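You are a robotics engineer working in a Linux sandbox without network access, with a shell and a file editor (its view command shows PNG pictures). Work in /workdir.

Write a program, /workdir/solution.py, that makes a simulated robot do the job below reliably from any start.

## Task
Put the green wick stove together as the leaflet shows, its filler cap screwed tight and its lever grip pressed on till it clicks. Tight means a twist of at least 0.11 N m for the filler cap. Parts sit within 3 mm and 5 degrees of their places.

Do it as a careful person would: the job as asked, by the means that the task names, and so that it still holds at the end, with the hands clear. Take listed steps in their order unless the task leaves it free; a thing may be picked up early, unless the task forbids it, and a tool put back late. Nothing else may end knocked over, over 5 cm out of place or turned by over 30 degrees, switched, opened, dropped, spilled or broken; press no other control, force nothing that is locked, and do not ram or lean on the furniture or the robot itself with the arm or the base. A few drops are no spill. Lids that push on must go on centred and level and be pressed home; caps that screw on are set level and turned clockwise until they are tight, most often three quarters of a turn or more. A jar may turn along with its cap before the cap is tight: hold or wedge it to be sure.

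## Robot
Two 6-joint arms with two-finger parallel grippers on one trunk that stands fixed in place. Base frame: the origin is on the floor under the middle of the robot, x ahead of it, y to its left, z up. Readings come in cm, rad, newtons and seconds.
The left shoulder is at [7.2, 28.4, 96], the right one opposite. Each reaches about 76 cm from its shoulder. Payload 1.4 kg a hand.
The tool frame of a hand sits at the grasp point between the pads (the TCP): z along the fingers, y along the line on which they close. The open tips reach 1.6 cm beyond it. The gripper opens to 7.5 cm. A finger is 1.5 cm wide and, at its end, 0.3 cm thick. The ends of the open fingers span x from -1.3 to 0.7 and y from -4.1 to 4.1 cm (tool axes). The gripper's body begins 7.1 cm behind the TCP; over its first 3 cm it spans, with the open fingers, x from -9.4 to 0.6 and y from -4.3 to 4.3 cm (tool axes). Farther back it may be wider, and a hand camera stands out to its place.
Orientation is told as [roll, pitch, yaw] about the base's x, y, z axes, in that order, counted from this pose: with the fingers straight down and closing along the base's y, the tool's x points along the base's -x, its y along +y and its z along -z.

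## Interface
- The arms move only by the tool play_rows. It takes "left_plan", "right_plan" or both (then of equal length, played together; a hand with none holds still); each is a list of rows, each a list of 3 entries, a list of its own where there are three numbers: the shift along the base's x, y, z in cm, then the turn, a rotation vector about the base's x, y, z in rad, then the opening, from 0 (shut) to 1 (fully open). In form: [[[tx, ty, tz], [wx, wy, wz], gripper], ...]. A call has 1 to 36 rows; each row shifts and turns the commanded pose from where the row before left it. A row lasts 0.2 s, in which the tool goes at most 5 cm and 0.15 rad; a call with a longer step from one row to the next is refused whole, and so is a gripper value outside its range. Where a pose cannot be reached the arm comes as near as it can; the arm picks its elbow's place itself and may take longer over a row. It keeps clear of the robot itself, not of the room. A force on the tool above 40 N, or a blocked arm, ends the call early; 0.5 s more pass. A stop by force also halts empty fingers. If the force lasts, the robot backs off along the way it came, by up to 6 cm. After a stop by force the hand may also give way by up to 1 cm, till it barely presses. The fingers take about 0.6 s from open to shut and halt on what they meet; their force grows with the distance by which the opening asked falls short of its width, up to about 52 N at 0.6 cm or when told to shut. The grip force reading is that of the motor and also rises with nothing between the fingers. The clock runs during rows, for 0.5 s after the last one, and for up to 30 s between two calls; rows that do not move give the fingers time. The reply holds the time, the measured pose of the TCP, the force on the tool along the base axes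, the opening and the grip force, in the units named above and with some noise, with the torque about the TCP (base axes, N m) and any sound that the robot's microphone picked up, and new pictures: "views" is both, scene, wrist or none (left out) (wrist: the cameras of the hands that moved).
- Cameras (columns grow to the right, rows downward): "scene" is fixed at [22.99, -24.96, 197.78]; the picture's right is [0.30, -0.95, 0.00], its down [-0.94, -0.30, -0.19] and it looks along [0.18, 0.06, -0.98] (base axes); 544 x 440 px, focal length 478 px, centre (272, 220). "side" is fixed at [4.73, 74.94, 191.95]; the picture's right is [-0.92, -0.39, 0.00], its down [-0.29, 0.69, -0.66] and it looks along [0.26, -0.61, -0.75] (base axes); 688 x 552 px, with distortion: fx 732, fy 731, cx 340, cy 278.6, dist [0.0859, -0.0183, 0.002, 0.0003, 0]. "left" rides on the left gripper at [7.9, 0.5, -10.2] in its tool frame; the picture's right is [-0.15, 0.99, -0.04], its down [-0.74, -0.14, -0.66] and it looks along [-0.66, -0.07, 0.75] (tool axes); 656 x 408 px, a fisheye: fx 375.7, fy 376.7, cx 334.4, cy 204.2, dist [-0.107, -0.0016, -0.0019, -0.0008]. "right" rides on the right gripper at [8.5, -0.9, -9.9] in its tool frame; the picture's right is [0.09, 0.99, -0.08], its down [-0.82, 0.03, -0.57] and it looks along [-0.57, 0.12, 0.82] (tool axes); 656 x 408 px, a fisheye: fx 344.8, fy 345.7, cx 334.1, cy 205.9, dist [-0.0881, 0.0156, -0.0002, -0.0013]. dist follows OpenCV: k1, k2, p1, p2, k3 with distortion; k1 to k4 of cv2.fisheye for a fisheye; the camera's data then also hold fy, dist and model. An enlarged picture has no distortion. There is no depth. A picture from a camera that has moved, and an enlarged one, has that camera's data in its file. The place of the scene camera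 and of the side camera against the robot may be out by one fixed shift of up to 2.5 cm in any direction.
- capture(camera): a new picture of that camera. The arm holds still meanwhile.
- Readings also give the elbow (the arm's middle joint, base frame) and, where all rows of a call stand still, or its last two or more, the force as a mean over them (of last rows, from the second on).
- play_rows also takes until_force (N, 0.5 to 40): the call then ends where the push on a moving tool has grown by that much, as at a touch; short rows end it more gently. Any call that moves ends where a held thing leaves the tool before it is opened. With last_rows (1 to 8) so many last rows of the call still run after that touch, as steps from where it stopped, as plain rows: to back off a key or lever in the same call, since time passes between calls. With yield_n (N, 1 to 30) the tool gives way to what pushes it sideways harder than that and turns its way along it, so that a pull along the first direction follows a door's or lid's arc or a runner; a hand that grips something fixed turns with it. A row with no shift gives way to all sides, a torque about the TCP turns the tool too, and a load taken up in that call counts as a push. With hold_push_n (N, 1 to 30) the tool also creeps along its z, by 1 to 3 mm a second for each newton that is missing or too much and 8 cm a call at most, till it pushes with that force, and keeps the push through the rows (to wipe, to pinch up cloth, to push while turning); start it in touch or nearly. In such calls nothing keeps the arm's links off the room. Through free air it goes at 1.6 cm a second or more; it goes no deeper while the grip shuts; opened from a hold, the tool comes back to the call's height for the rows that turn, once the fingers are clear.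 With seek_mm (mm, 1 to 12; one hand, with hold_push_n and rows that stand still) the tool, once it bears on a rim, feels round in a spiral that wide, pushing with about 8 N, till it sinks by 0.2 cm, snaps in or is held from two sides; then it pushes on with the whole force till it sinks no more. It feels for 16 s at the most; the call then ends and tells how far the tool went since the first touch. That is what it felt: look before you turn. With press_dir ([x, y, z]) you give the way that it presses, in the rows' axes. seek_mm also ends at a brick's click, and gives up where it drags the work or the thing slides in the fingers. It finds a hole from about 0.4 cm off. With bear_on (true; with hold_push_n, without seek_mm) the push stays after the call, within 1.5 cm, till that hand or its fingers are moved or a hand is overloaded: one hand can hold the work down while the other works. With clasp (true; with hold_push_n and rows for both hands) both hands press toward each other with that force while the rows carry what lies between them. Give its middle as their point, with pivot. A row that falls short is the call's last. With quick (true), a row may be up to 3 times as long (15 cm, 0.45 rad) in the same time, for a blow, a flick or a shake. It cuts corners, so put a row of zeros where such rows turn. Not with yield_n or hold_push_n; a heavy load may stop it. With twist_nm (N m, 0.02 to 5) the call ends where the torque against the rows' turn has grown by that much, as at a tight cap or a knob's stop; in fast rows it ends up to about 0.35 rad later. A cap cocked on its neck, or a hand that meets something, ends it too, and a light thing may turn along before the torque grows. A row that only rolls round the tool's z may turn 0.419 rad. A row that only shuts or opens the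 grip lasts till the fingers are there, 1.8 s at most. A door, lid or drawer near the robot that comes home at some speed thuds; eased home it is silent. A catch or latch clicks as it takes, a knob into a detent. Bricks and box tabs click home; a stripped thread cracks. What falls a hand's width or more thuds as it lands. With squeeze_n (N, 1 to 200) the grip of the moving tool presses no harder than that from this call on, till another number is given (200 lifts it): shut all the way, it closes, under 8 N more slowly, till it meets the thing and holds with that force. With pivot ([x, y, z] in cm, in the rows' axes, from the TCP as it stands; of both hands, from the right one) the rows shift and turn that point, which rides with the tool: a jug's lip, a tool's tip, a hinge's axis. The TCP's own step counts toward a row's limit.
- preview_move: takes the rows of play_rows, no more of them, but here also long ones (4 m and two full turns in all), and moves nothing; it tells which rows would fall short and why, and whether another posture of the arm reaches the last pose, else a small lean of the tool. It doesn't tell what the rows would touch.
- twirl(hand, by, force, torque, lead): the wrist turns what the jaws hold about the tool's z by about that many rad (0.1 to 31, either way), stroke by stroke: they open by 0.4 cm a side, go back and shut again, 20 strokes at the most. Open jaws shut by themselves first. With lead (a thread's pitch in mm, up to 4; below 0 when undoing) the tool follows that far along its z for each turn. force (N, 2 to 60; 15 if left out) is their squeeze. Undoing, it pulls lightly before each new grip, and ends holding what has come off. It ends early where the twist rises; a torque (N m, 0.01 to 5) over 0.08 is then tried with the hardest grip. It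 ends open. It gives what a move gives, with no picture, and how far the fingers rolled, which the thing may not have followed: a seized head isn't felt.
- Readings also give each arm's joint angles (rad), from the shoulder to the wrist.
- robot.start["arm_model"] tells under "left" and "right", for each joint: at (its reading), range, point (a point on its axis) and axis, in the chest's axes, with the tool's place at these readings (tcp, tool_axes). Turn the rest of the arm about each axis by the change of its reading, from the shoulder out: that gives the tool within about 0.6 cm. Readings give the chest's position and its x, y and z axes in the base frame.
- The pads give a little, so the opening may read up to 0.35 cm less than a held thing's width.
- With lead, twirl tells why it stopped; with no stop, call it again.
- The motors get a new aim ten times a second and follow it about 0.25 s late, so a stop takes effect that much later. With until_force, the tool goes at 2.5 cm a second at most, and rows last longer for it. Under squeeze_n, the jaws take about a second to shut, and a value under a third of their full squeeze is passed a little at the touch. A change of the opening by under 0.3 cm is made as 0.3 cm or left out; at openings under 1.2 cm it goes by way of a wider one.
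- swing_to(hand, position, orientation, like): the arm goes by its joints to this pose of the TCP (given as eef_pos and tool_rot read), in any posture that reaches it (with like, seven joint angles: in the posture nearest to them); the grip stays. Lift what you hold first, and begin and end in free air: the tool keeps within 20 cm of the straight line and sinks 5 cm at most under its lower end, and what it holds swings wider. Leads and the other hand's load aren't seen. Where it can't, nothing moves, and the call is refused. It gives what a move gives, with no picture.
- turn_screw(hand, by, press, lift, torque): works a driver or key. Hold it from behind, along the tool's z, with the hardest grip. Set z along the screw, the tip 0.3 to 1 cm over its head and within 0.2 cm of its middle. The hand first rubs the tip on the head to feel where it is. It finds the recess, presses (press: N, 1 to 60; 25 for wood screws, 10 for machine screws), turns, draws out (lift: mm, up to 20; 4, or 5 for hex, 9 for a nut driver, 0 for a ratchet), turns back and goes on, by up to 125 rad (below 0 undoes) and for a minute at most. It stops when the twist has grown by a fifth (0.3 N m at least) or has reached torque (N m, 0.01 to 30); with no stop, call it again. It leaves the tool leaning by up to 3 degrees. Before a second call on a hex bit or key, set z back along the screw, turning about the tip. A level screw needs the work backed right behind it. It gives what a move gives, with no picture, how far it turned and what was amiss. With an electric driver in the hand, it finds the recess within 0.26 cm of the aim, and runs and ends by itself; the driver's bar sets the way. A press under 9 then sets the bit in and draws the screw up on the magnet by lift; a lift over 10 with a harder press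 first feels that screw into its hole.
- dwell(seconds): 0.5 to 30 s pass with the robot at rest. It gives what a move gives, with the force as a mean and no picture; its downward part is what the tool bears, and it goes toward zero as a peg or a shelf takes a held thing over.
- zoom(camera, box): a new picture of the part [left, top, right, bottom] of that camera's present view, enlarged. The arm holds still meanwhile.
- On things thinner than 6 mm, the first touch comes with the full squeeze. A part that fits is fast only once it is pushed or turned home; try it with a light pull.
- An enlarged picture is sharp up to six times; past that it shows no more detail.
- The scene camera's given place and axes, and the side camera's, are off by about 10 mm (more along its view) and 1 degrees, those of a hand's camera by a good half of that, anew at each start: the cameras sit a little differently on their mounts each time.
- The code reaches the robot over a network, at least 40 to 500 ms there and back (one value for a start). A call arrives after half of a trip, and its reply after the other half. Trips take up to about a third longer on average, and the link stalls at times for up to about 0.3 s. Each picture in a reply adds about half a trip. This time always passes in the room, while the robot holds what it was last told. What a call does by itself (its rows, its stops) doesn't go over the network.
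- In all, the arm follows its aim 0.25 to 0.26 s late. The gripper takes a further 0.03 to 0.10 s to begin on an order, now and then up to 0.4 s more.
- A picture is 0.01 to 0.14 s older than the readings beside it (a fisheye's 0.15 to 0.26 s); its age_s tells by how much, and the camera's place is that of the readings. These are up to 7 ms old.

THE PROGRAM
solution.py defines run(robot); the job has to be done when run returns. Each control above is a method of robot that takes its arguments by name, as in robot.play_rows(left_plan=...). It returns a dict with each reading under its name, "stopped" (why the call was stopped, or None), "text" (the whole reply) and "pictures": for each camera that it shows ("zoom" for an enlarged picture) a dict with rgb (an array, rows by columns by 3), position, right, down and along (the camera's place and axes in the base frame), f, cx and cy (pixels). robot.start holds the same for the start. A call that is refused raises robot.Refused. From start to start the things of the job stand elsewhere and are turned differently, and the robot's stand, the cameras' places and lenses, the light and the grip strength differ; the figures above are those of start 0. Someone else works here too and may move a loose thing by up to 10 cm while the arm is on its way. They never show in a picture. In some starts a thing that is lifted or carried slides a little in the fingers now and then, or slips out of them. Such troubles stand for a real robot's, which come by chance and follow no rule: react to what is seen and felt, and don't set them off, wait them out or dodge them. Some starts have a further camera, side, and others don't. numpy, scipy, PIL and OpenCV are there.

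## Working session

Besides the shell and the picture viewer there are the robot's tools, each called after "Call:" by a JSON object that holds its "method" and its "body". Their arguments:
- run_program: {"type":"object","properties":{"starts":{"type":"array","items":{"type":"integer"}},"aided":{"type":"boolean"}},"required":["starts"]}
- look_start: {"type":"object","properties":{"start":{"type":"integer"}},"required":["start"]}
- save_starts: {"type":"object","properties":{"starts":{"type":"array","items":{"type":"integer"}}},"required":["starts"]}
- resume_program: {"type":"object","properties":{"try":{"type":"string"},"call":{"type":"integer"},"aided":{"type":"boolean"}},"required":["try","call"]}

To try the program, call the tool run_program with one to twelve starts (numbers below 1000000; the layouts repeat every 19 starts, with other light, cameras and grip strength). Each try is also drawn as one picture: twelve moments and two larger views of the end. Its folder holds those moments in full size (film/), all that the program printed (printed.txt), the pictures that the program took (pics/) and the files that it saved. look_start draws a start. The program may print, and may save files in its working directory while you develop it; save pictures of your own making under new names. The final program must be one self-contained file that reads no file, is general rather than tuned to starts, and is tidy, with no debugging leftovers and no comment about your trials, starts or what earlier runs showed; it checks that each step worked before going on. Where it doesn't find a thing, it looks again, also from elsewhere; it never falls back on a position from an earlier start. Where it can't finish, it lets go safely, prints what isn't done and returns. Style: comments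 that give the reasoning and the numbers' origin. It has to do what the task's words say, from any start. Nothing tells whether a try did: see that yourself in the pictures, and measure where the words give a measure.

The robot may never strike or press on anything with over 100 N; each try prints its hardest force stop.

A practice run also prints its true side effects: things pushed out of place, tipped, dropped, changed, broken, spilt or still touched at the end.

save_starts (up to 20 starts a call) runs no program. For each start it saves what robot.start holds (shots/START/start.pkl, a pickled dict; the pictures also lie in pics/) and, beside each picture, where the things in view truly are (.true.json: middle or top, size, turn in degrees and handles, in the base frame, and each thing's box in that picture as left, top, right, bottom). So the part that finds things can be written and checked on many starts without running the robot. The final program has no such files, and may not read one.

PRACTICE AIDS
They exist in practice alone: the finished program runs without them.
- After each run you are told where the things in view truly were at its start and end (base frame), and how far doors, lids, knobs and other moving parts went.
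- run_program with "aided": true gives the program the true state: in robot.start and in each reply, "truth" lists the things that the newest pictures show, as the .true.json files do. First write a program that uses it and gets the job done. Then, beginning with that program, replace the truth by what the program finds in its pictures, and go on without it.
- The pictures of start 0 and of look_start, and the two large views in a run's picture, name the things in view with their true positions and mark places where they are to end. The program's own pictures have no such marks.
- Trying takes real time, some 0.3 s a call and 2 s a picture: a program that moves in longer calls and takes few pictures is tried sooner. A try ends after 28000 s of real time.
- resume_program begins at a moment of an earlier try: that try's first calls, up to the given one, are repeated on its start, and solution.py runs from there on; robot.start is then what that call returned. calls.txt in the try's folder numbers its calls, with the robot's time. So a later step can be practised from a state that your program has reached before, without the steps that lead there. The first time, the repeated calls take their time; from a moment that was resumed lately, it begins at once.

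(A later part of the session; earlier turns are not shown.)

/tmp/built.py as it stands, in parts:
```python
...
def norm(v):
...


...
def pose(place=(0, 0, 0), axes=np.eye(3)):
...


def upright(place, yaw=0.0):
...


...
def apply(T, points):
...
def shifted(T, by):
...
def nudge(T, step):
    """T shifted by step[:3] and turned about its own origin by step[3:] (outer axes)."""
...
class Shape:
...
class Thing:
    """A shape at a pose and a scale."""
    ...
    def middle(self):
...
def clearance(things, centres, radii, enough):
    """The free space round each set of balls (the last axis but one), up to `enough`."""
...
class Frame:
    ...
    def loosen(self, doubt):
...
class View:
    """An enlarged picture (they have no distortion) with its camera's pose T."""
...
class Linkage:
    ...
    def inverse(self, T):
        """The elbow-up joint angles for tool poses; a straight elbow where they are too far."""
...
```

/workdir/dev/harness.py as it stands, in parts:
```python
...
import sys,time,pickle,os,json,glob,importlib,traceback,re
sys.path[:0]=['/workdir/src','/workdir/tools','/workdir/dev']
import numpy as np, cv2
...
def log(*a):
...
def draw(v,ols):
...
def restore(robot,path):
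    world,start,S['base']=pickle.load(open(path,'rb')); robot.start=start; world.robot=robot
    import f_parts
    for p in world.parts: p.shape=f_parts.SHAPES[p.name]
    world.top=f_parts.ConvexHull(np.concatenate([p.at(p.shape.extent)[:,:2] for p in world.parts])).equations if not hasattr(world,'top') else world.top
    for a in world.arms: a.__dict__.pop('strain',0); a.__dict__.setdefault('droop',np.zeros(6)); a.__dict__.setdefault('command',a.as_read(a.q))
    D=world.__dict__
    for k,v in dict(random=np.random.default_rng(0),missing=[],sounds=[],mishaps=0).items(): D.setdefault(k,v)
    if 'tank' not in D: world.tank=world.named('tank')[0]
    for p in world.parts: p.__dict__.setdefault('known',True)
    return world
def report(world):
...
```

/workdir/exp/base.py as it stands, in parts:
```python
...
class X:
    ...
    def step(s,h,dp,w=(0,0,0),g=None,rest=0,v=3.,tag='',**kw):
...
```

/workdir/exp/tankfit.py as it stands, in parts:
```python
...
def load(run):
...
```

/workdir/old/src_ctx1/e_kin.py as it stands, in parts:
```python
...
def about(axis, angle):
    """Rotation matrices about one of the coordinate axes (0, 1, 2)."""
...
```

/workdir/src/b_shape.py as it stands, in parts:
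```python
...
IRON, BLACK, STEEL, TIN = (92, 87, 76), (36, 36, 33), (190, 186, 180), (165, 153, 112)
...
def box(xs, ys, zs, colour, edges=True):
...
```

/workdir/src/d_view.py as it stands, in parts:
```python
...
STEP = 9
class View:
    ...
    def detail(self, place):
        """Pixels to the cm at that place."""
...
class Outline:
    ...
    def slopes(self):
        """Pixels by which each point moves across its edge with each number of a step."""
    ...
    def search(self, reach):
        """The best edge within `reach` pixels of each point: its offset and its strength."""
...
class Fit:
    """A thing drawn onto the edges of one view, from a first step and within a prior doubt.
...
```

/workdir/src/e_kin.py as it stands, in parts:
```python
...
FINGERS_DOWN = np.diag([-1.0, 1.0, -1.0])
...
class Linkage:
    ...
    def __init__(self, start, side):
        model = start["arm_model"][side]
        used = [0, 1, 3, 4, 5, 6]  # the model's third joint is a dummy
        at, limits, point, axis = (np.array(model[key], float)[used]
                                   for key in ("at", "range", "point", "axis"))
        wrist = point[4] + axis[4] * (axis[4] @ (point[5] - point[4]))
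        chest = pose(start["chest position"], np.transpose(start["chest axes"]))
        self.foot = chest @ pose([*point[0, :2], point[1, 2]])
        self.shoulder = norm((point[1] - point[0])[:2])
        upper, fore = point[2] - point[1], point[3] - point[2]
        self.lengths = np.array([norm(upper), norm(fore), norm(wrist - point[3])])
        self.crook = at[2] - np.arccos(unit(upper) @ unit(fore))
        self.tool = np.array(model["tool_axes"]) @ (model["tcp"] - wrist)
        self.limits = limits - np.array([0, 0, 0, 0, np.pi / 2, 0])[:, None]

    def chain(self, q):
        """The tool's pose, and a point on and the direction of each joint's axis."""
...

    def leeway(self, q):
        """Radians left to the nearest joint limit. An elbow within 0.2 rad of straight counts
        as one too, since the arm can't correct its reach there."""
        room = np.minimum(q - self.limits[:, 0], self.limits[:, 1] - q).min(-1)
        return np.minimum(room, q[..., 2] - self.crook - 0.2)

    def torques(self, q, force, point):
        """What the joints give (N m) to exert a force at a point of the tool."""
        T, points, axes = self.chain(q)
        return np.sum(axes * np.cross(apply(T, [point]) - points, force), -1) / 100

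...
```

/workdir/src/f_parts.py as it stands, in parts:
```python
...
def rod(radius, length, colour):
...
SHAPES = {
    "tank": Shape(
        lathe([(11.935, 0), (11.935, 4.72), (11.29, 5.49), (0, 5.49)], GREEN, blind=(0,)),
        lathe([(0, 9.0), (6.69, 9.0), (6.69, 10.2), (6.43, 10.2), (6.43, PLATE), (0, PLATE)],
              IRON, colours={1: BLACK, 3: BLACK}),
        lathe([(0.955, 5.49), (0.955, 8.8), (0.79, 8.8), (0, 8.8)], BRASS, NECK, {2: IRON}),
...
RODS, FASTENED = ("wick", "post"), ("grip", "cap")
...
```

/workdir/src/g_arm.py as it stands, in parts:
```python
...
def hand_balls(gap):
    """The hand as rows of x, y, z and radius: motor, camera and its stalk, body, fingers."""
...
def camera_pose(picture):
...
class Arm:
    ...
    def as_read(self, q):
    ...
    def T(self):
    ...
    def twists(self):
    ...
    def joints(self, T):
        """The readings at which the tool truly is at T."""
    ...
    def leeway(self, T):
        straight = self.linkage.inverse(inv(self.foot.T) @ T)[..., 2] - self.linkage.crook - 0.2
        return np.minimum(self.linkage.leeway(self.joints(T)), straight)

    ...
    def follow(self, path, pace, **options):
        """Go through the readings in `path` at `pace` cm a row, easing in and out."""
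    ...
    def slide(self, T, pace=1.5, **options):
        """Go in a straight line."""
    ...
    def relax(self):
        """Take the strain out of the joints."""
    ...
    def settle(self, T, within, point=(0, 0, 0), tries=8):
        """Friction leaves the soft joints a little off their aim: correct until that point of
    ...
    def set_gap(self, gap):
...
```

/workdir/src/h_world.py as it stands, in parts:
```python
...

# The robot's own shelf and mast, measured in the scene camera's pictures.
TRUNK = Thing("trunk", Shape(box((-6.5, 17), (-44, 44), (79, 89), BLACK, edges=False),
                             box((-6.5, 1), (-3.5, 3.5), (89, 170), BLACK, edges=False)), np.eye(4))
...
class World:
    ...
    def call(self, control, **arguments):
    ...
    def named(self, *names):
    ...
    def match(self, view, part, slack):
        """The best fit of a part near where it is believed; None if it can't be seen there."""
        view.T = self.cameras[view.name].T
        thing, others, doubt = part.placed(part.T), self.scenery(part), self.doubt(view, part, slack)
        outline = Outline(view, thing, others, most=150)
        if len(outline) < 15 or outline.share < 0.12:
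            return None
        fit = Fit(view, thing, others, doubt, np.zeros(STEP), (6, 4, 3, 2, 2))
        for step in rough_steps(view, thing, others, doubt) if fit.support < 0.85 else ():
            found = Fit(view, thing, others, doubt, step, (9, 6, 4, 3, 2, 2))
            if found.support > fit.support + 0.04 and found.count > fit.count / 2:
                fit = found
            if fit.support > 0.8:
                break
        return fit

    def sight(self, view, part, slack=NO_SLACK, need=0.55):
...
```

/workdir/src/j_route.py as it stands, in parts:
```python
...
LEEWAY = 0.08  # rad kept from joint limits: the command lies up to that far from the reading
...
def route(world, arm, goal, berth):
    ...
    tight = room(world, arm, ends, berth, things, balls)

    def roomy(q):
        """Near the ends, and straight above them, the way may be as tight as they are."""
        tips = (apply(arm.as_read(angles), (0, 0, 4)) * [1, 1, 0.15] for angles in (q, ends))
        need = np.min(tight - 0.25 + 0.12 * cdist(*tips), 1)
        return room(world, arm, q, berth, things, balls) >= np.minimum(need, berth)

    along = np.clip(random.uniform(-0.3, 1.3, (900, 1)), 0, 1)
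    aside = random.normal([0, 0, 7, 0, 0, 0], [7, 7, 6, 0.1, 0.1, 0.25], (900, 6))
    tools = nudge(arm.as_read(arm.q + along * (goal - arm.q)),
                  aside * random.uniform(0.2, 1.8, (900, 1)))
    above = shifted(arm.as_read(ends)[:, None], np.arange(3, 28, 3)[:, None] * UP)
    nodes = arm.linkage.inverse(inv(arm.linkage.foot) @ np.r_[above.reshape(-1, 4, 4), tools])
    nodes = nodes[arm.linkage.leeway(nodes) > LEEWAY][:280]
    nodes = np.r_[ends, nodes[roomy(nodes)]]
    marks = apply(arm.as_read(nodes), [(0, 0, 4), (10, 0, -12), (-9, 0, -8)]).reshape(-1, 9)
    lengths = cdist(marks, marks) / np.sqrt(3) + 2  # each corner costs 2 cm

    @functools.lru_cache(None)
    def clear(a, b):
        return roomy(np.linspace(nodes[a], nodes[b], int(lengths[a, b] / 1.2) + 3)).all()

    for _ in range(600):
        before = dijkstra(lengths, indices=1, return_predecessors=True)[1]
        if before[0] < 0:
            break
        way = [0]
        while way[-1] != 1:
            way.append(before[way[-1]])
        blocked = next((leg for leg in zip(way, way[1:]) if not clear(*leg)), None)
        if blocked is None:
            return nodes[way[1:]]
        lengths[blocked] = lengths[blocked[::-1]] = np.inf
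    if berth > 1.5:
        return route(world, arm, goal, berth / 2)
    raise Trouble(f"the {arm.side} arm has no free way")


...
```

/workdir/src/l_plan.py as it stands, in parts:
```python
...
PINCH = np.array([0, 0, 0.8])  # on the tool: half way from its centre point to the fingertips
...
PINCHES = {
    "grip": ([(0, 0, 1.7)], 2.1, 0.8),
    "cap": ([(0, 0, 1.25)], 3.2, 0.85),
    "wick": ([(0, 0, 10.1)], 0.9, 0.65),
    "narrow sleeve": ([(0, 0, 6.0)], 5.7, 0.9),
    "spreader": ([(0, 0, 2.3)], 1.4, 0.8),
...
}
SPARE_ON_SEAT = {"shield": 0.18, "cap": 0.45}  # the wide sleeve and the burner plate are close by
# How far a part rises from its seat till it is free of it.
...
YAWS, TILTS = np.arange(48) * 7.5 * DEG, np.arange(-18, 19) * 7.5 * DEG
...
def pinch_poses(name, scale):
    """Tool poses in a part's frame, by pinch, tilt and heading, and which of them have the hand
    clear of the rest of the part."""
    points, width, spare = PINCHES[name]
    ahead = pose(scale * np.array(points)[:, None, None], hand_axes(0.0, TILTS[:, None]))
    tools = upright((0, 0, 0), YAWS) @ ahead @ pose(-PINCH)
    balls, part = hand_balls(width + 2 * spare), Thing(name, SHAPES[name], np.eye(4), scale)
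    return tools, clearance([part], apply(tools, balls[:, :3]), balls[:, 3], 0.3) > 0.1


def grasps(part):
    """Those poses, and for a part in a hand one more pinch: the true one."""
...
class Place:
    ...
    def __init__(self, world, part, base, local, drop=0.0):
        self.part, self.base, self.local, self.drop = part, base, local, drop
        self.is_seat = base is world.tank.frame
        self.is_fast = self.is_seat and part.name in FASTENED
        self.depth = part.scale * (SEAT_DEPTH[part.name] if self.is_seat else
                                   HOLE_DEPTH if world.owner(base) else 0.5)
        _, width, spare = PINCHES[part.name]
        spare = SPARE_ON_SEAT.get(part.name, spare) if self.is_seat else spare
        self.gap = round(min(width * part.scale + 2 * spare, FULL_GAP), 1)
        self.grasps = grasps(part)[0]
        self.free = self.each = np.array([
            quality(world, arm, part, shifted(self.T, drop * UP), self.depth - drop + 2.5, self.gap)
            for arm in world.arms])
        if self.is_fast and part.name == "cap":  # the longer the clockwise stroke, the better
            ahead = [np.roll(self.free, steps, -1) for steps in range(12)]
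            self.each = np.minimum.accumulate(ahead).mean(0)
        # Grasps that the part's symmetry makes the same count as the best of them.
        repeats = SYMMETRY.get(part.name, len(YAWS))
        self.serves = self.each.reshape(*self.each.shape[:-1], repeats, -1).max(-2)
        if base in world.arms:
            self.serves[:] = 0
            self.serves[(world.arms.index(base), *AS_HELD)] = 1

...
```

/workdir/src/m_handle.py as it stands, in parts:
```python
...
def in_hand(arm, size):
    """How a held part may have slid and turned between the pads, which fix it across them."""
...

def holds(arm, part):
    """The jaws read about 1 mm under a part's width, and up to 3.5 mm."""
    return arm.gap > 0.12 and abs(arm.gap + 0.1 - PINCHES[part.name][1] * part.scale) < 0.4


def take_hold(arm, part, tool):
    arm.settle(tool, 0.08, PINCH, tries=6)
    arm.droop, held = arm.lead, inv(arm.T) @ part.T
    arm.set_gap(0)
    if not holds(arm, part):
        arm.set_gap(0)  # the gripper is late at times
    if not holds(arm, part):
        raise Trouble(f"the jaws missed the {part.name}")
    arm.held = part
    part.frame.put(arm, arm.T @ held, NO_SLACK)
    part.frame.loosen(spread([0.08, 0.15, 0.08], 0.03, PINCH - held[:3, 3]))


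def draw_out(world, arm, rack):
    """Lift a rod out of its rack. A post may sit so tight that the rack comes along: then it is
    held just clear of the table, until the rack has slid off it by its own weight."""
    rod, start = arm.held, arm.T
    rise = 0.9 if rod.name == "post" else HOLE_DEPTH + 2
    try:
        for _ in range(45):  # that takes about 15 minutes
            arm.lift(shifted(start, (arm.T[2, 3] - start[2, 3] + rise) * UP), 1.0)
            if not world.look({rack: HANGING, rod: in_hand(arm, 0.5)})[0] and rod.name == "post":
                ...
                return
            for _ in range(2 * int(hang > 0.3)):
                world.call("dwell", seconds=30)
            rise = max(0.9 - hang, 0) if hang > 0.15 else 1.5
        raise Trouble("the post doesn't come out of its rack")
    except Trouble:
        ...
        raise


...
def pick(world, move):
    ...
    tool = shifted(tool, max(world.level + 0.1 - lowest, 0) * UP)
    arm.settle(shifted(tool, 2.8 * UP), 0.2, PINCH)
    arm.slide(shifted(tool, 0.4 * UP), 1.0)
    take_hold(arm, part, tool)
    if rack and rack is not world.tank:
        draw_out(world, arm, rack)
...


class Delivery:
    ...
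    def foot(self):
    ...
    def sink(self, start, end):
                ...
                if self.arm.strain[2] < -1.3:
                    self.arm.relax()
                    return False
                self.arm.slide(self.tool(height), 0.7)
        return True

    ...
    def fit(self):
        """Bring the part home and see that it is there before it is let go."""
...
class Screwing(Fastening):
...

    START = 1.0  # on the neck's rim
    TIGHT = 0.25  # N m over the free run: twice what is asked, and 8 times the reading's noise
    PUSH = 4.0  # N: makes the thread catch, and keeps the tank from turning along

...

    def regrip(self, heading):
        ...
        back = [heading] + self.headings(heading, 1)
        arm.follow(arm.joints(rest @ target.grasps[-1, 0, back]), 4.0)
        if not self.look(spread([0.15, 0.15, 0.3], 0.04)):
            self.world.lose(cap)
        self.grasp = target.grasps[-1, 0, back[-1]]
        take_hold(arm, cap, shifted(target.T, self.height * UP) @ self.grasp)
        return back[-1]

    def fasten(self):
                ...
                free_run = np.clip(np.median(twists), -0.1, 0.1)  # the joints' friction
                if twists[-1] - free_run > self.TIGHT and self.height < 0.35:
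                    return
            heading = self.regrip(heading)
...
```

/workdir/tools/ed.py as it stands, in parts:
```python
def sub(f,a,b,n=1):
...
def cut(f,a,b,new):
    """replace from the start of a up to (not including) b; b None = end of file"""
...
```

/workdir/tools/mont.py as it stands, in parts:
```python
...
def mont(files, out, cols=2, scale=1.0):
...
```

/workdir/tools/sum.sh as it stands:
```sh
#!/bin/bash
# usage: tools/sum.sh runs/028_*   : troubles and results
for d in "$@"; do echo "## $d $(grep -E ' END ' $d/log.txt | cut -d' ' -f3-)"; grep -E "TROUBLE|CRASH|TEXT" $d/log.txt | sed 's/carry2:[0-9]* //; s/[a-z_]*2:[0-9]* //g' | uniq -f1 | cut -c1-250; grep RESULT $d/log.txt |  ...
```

```bash
cd /workdir && cat > /tmp/e2.py <<'EOF'
import sys; sys.path.insert(0,'/workdir/tools')
from ed import *
f='src/e_kin.py'
sub(f,'''np.pi / 2, 0])[:, None]
''','''np.pi / 2, 0])[:, None]
        self.limits[2, 0] = self.crook + 0.2  # a nearly straight arm can't correct its reach
''')
cut(f,'    def leeway(self, q):','    def torques','''    def leeway(self, q):
        """Radians left to the nearest joint limit."""
        return np.minimum(q - self.limits[:, 0], self.limits[:, 1] - q).min(-1)

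''')
f='src/g_arm.py'
sub(f,'''[..., 2] - self.linkage.crook - 0.2
''','''[..., 2] - self.linkage.limits[2, 0]
''')
f='src/h_world.py'
sub(f,'''# The robot's own shelf and mast, measured in the scene camera's pictures.
TRUNK = Thing("trunk", Shape(box((-6.5, 17), (-44, 44), (79, 89), BLACK''','''# The robot's own shelf and mast as the scene camera shows them, and the cm that it keeps off them.
TRUNK = Thing("trunk", Shape(box((-6.5, 17.6), (-44, 44), (79, 89.5), BLACK''')
sub(f,'''            if fit.support > 0.8:
                break
        return fit
''','''            if fit.support > 0.8:
                break
        return lengthwise(view, thing, others, doubt, fit) if part.name in RODS else fit
''')
f='src/d_view.py'
open(f,'a').write('''

def lengthwise(view, thing, others, doubt, fit):
    """Only its ends tell that a rod has slid along itself, and they are too short to draw a fit
    from afar: try the shifts that the doubt allows."""
    axis = np.r_[thing.T[:3, 2], np.zeros(STEP - 3)]

    def evidence(fit):
        ends = np.abs(fit.outline.slopes() @ axis) > 0.3 * view.detail(thing.middle)
        return np.sum(fit.outline.search(2.0)[1][ends] - 0.4)

    reach, stride = min(3.5 * np.sqrt(axis @ doubt @ axis), 1.6), 8 / view.detail(thing.middle)
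    if fit.support < 0.55 or reach < stride or evidence(fit) > 0.5:
        return fit
    fits = [Fit(view, thing, others, doubt, fit.step + shift * axis, (5, 2))
            for shift in np.arange(-reach, reach, stride)]
    best = max((found for found in fits if found.support >= fit.support), key=evidence, default=fit)
    return best if evidence(best) > max(evidence(fit) + 2, 1) else fit
''')
f='src/j_route.py'
sub(f,'''    along = np.clip(random.uniform(-0.3, 1.3, (900, 1)), 0, 1)
    aside = random.normal([0, 0, 7, 0, 0, 0], [7, 7, 6, 0.1, 0.1, 0.25], (900, 6))
    tools = nudge(arm.as_read(arm.q + along * (goal - arm.q)),
                  aside * random.uniform(0.2, 1.8, (900, 1)))
''','''    along = np.clip(random.uniform(-0.3, 1.3, (300, 1)), 0, 1)
    aside = random.normal([0, 0, 7, 0, 0, 0], [7, 7, 6, 0.1, 0.1, 0.25], (300, 6))
    tools = nudge(arm.as_read(arm.q + along * (goal - arm.q)),
                  aside * random.uniform(0.2, 1.8, (300, 1)))
''')
sub(f,'''    nodes = nodes[arm.linkage.leeway(nodes) > LEEWAY][:280]
''','''    nodes = np.clip(nodes, *(arm.linkage.limits + [1.5 * LEEWAY, -1.5 * LEEWAY]).T)
''')
sub(f,'''        return roomy(np.linspace(nodes[a], nodes[b], int(lengths[a, b] / 1.2) + 3)).all()
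''','''        way = np.linspace(nodes[a], nodes[b], int(lengths[a, b] / 1.2) + 3)
        return all(roomy(way[first::4]).all() for first in (2, 0, 1, 3))
''')
sub(f,'''        lengths[blocked] = lengths[blocked[::-1]] = np.inf
''','''        lengths[blocked] = lengths[blocked[::-1]] = np.inf
        lengths[list(blocked)] += 1  # where one way is blocked, the next ones tend to be
''')
sub(f,'for _ in range(600):','for _ in range(300):')
f='src/l_plan.py'
sub(f,'''    "grip": ([(0, 0, 1.7)], 2.1, 0.8),
    "cap": ([(0, 0, 1.25)], 3.2, 0.85),''','''    "grip": ([(0, 0, 1.7), (0, 0, 1.4)], 2.1, 0.95),
    "cap": ([(0, 0, 1.45)], 3.2, 0.85),''')
sub(f,'"cap": 0.45}','"cap": 0.35}')
sub(f,'''    tools = upright((0, 0, 0), YAWS) @ ahead @ pose(-PINCH)
    balls, part = hand_balls(width + 2 * spare), Thing(name, SHAPES[name], np.eye(4), scale)
    return tools, clearance([part], apply(tools, balls[:, :3]), balls[:, 3], 0.3) > 0.1
''','''    distinct = np.ones(ahead.shape[:-2], bool)
    if name == "grip":  # its second pinch is from end to end, which there are but two ways of
        ahead[1, :2, 0, :3, :3] = about(0, np.array([-90, 90]) * DEG) @ FINGERS_DOWN
        distinct[1, 2:] = False
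    tools = upright((0, 0, 0), YAWS) @ ahead @ pose(-PINCH)
    balls, part = hand_balls(width + 2 * spare), Thing(name, SHAPES[name], np.eye(4), scale)
    return tools, distinct & (clearance([part], apply(tools, balls[:, :3]), balls[:, 3], 0.3) > 0.1)
''')
sub(f,'''        if self.is_fast and part.name == "cap":''','''        if part.name == "post" and base in [rack.frame for rack in world.named("long rack")]:
            self.each[:, 1:] = 0  # while a tight post is drawn, it creeps 1 cm out of the fingers
        if self.is_fast and part.name == "cap":''')
f='src/m_handle.py'
cut(f,'def holds(','    arm.set_gap(0)\n','''def holds(arm, part):
    """The jaws read about 1 mm under a part's width, and up to 3.5 mm."""
    endwise = abs(arm.T[:3, 1] @ part.T[:3, 2]) > 0.7
    width = 2 * part.shape.middle[2] if endwise else PINCHES[part.name][1]
    return arm.gap > 0.12 and abs(arm.gap + 0.1 - width * part.scale) < 0.4


def take_hold(arm, part, tool, hover):
    """Aim from so high over the tool's pose, come down and shut the jaws."""
    arm.settle(shifted(tool, hover * UP), 0.15, PINCH)
    arm.droop = arm.lead
    arm.slide(shifted(tool, 0.3 * UP), 1.0)
    arm.settle(tool, 0.08, PINCH, tries=5)
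    held = inv(arm.T) @ part.T
''')
sub(f,'''    arm.settle(shifted(tool, 2.8 * UP), 0.2, PINCH)
    arm.slide(shifted(tool, 0.4 * UP), 1.0)
    take_hold(arm, part, tool)
''','''    take_hold(arm, part, tool, 2.8)
''')
sub(f,'''        arm.follow(arm.joints(rest @ target.grasps[-1, 0, back]), 4.0)
''','''        arm.follow(arm.joints(shifted(rest, 1.5 * UP) @ target.grasps[-1, 0, back]), 4.0)
''')
sub(f,'''self.height * UP) @ self.grasp)
        return''','''self.height * UP) @ self.grasp, 1.5)
        return''')
sub(f,'''                if twists[-1] - free_run > self.TIGHT and self.height < 0.35:
''','''                if np.sum(twists[-6:] - free_run > self.TIGHT) >= 2 and self.height < 0.35:
''')
sub(f,"TIGHT = 0.25  # N m over the free run: twice what is asked, and 8 times","TIGHT = 0.22  # N m over the free run: twice what is asked, and 7 times")
sub(f,'''                    self.arm.relax()
                    return False
''','''                    self.arm.relax()
                    return self.part.name in RODS and self.height < 1.3  # then it's the bottom
''')
sub(f,'''            for _ in range(2 * int(hang > 0.3)):
                world.call("dwell", seconds=30)
''','''            for _ in range(2 * int(hang > 0.3)):
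                world.call("dwell", seconds=30)
                rod.frame.loosen(in_hand(arm, 0.2))  # it creeps in the fingers, too
''')
EOF
python /tmp/e2.py; sed -i "s/^    return world$/    for a in world.arms: a.linkage.limits[2,0]=a.linkage.crook+0.2\n    return world/" dev/harness.py; python /tmp/t2.py | grep -E "^[0-9]"; python dev/t_plan.py runs/028_start48 runs/028_start51 | cut -c1-120; ls runs/028_start45/pics | wc -l; grep -c . runs/028_start45/calls.txt; grep -E "^ *123[0-4]\b" runs/028_start45/calls.txt | cut -c1-150
```

```text
8 13.220419883728027
8 17.273087739944458
_start48 20s grip:r-128/0.43>r68/1.03 cap:l-22/0.67>l15/1.11 r22/1.11 r22/1.11 r22/1.11 r15/1.12 r15/1.11 r15/1.12 r15/1
_start51 17s grip:l-112/0.46>l-52/1.11 cap:r15/1.15 r22/1.08 r45/1.07 l22/1.07 r45/1.07 r22/1.09 r45/1.07 l22/1.08 l45/1
1500
1683
1230 2666.8 s play_rows
1231 2667.2 s zoom
1232 2668.1 s zoom
1233 2669.1 s zoom
1234 2669.8 s zoom
```

```bash
cd /workdir && cat >> dev/harness.py <<'EOF'
def old_view(w,run,call):
    """the zoom picture of that call as a View, with its arm put where it was"""
    from PIL import Image; import n_job as M
    z=[int(l.split()[0]) for l in open(run+'/calls.txt') if l.split()[-1]=='zoom']
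    fs=sorted(glob.glob(run+'/pics/*_zoom.png'),key=lambda f:int(os.path.basename(f).split('_')[0])); f=fs[z.index(call)-len(z)]
    d=json.load(open(f[:-3]+'json')); d['rgb']=np.array(Image.open(f).convert('RGB')); C=M.camera_pose(d)
    def cost(n):
        c=w.cameras[n]
        return M.norm(C[:3,3]-(c.T if c.parent is None else c.parent.foot.T)[:3,3])
    name=min(w.cameras,key=cost)
    for l in open(run+'/log.txt'):
        p=l.split()
        if p[0]==str(call) and p[1].startswith('see'): name=p[2]; break
    c=w.cameras[name]
    if c.parent is not None:
        a=c.parent; a.q=a.linkage.inverse(M.inv(a.linkage.foot)@C@M.inv(c.guess)); a.links=a.q+a.linkage.sag(a.q)
    return M.View(name,d,c.T)
EOF
cat > /tmp/t4.py <<'EOF'
import sys; sys.path.insert(0,'/workdir/dev')
from harness import *
from n_job import *
from mont import mont
class R: pass
run='runs/028_start45'; w=restore(R(),run+'/ck_t1242.pkl'); arm=w.arms[1]; p=arm.held; ims=[]
for call in (1231,1232,1234,1210,1211,1213):
    v=old_view(w,run,call); t0=time.time(); f=w.match(v,p,in_hand(arm,1)); print(v.name,f.support,f.step[:3],time.time()-t0); ims.append(draw(v,[f.outline]))
mont(ims[:3],'tmp/a.png',3,.5)
EOF
python /tmp/t4.py
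```

```text
right 0.8222222222222222 [-0.03 -0.03  0.07] 0.28925466537475586
left 0.9789473684210527 [-0.2   0.25 -0.98] 0.13295888900756836
side 0.9431818181818182 [-0.27  1.09 -0.39] 0.10007214546203613
right 0.8351648351648352 [-0.16  0.01 -0.02] 0.2821507453918457
left 0.9468085106382979 [-0.06  0.29 -1.  ] 0.15426039695739746
side 0.9666666666666667 [-0.19  1.31 -0.45] 0.10043907165527344
```

```bash
cd /workdir && sed -i 's/min(3.5 \* np.sqrt(axis @ doubt @ axis), 1.6)/min(10 * np.sqrt(axis @ doubt @ axis), 1.6)/; s/try the shifts that the doubt allows/try shifts, far beyond what the doubt makes likely/' src/d_view.py
```

```text
(no output)
```

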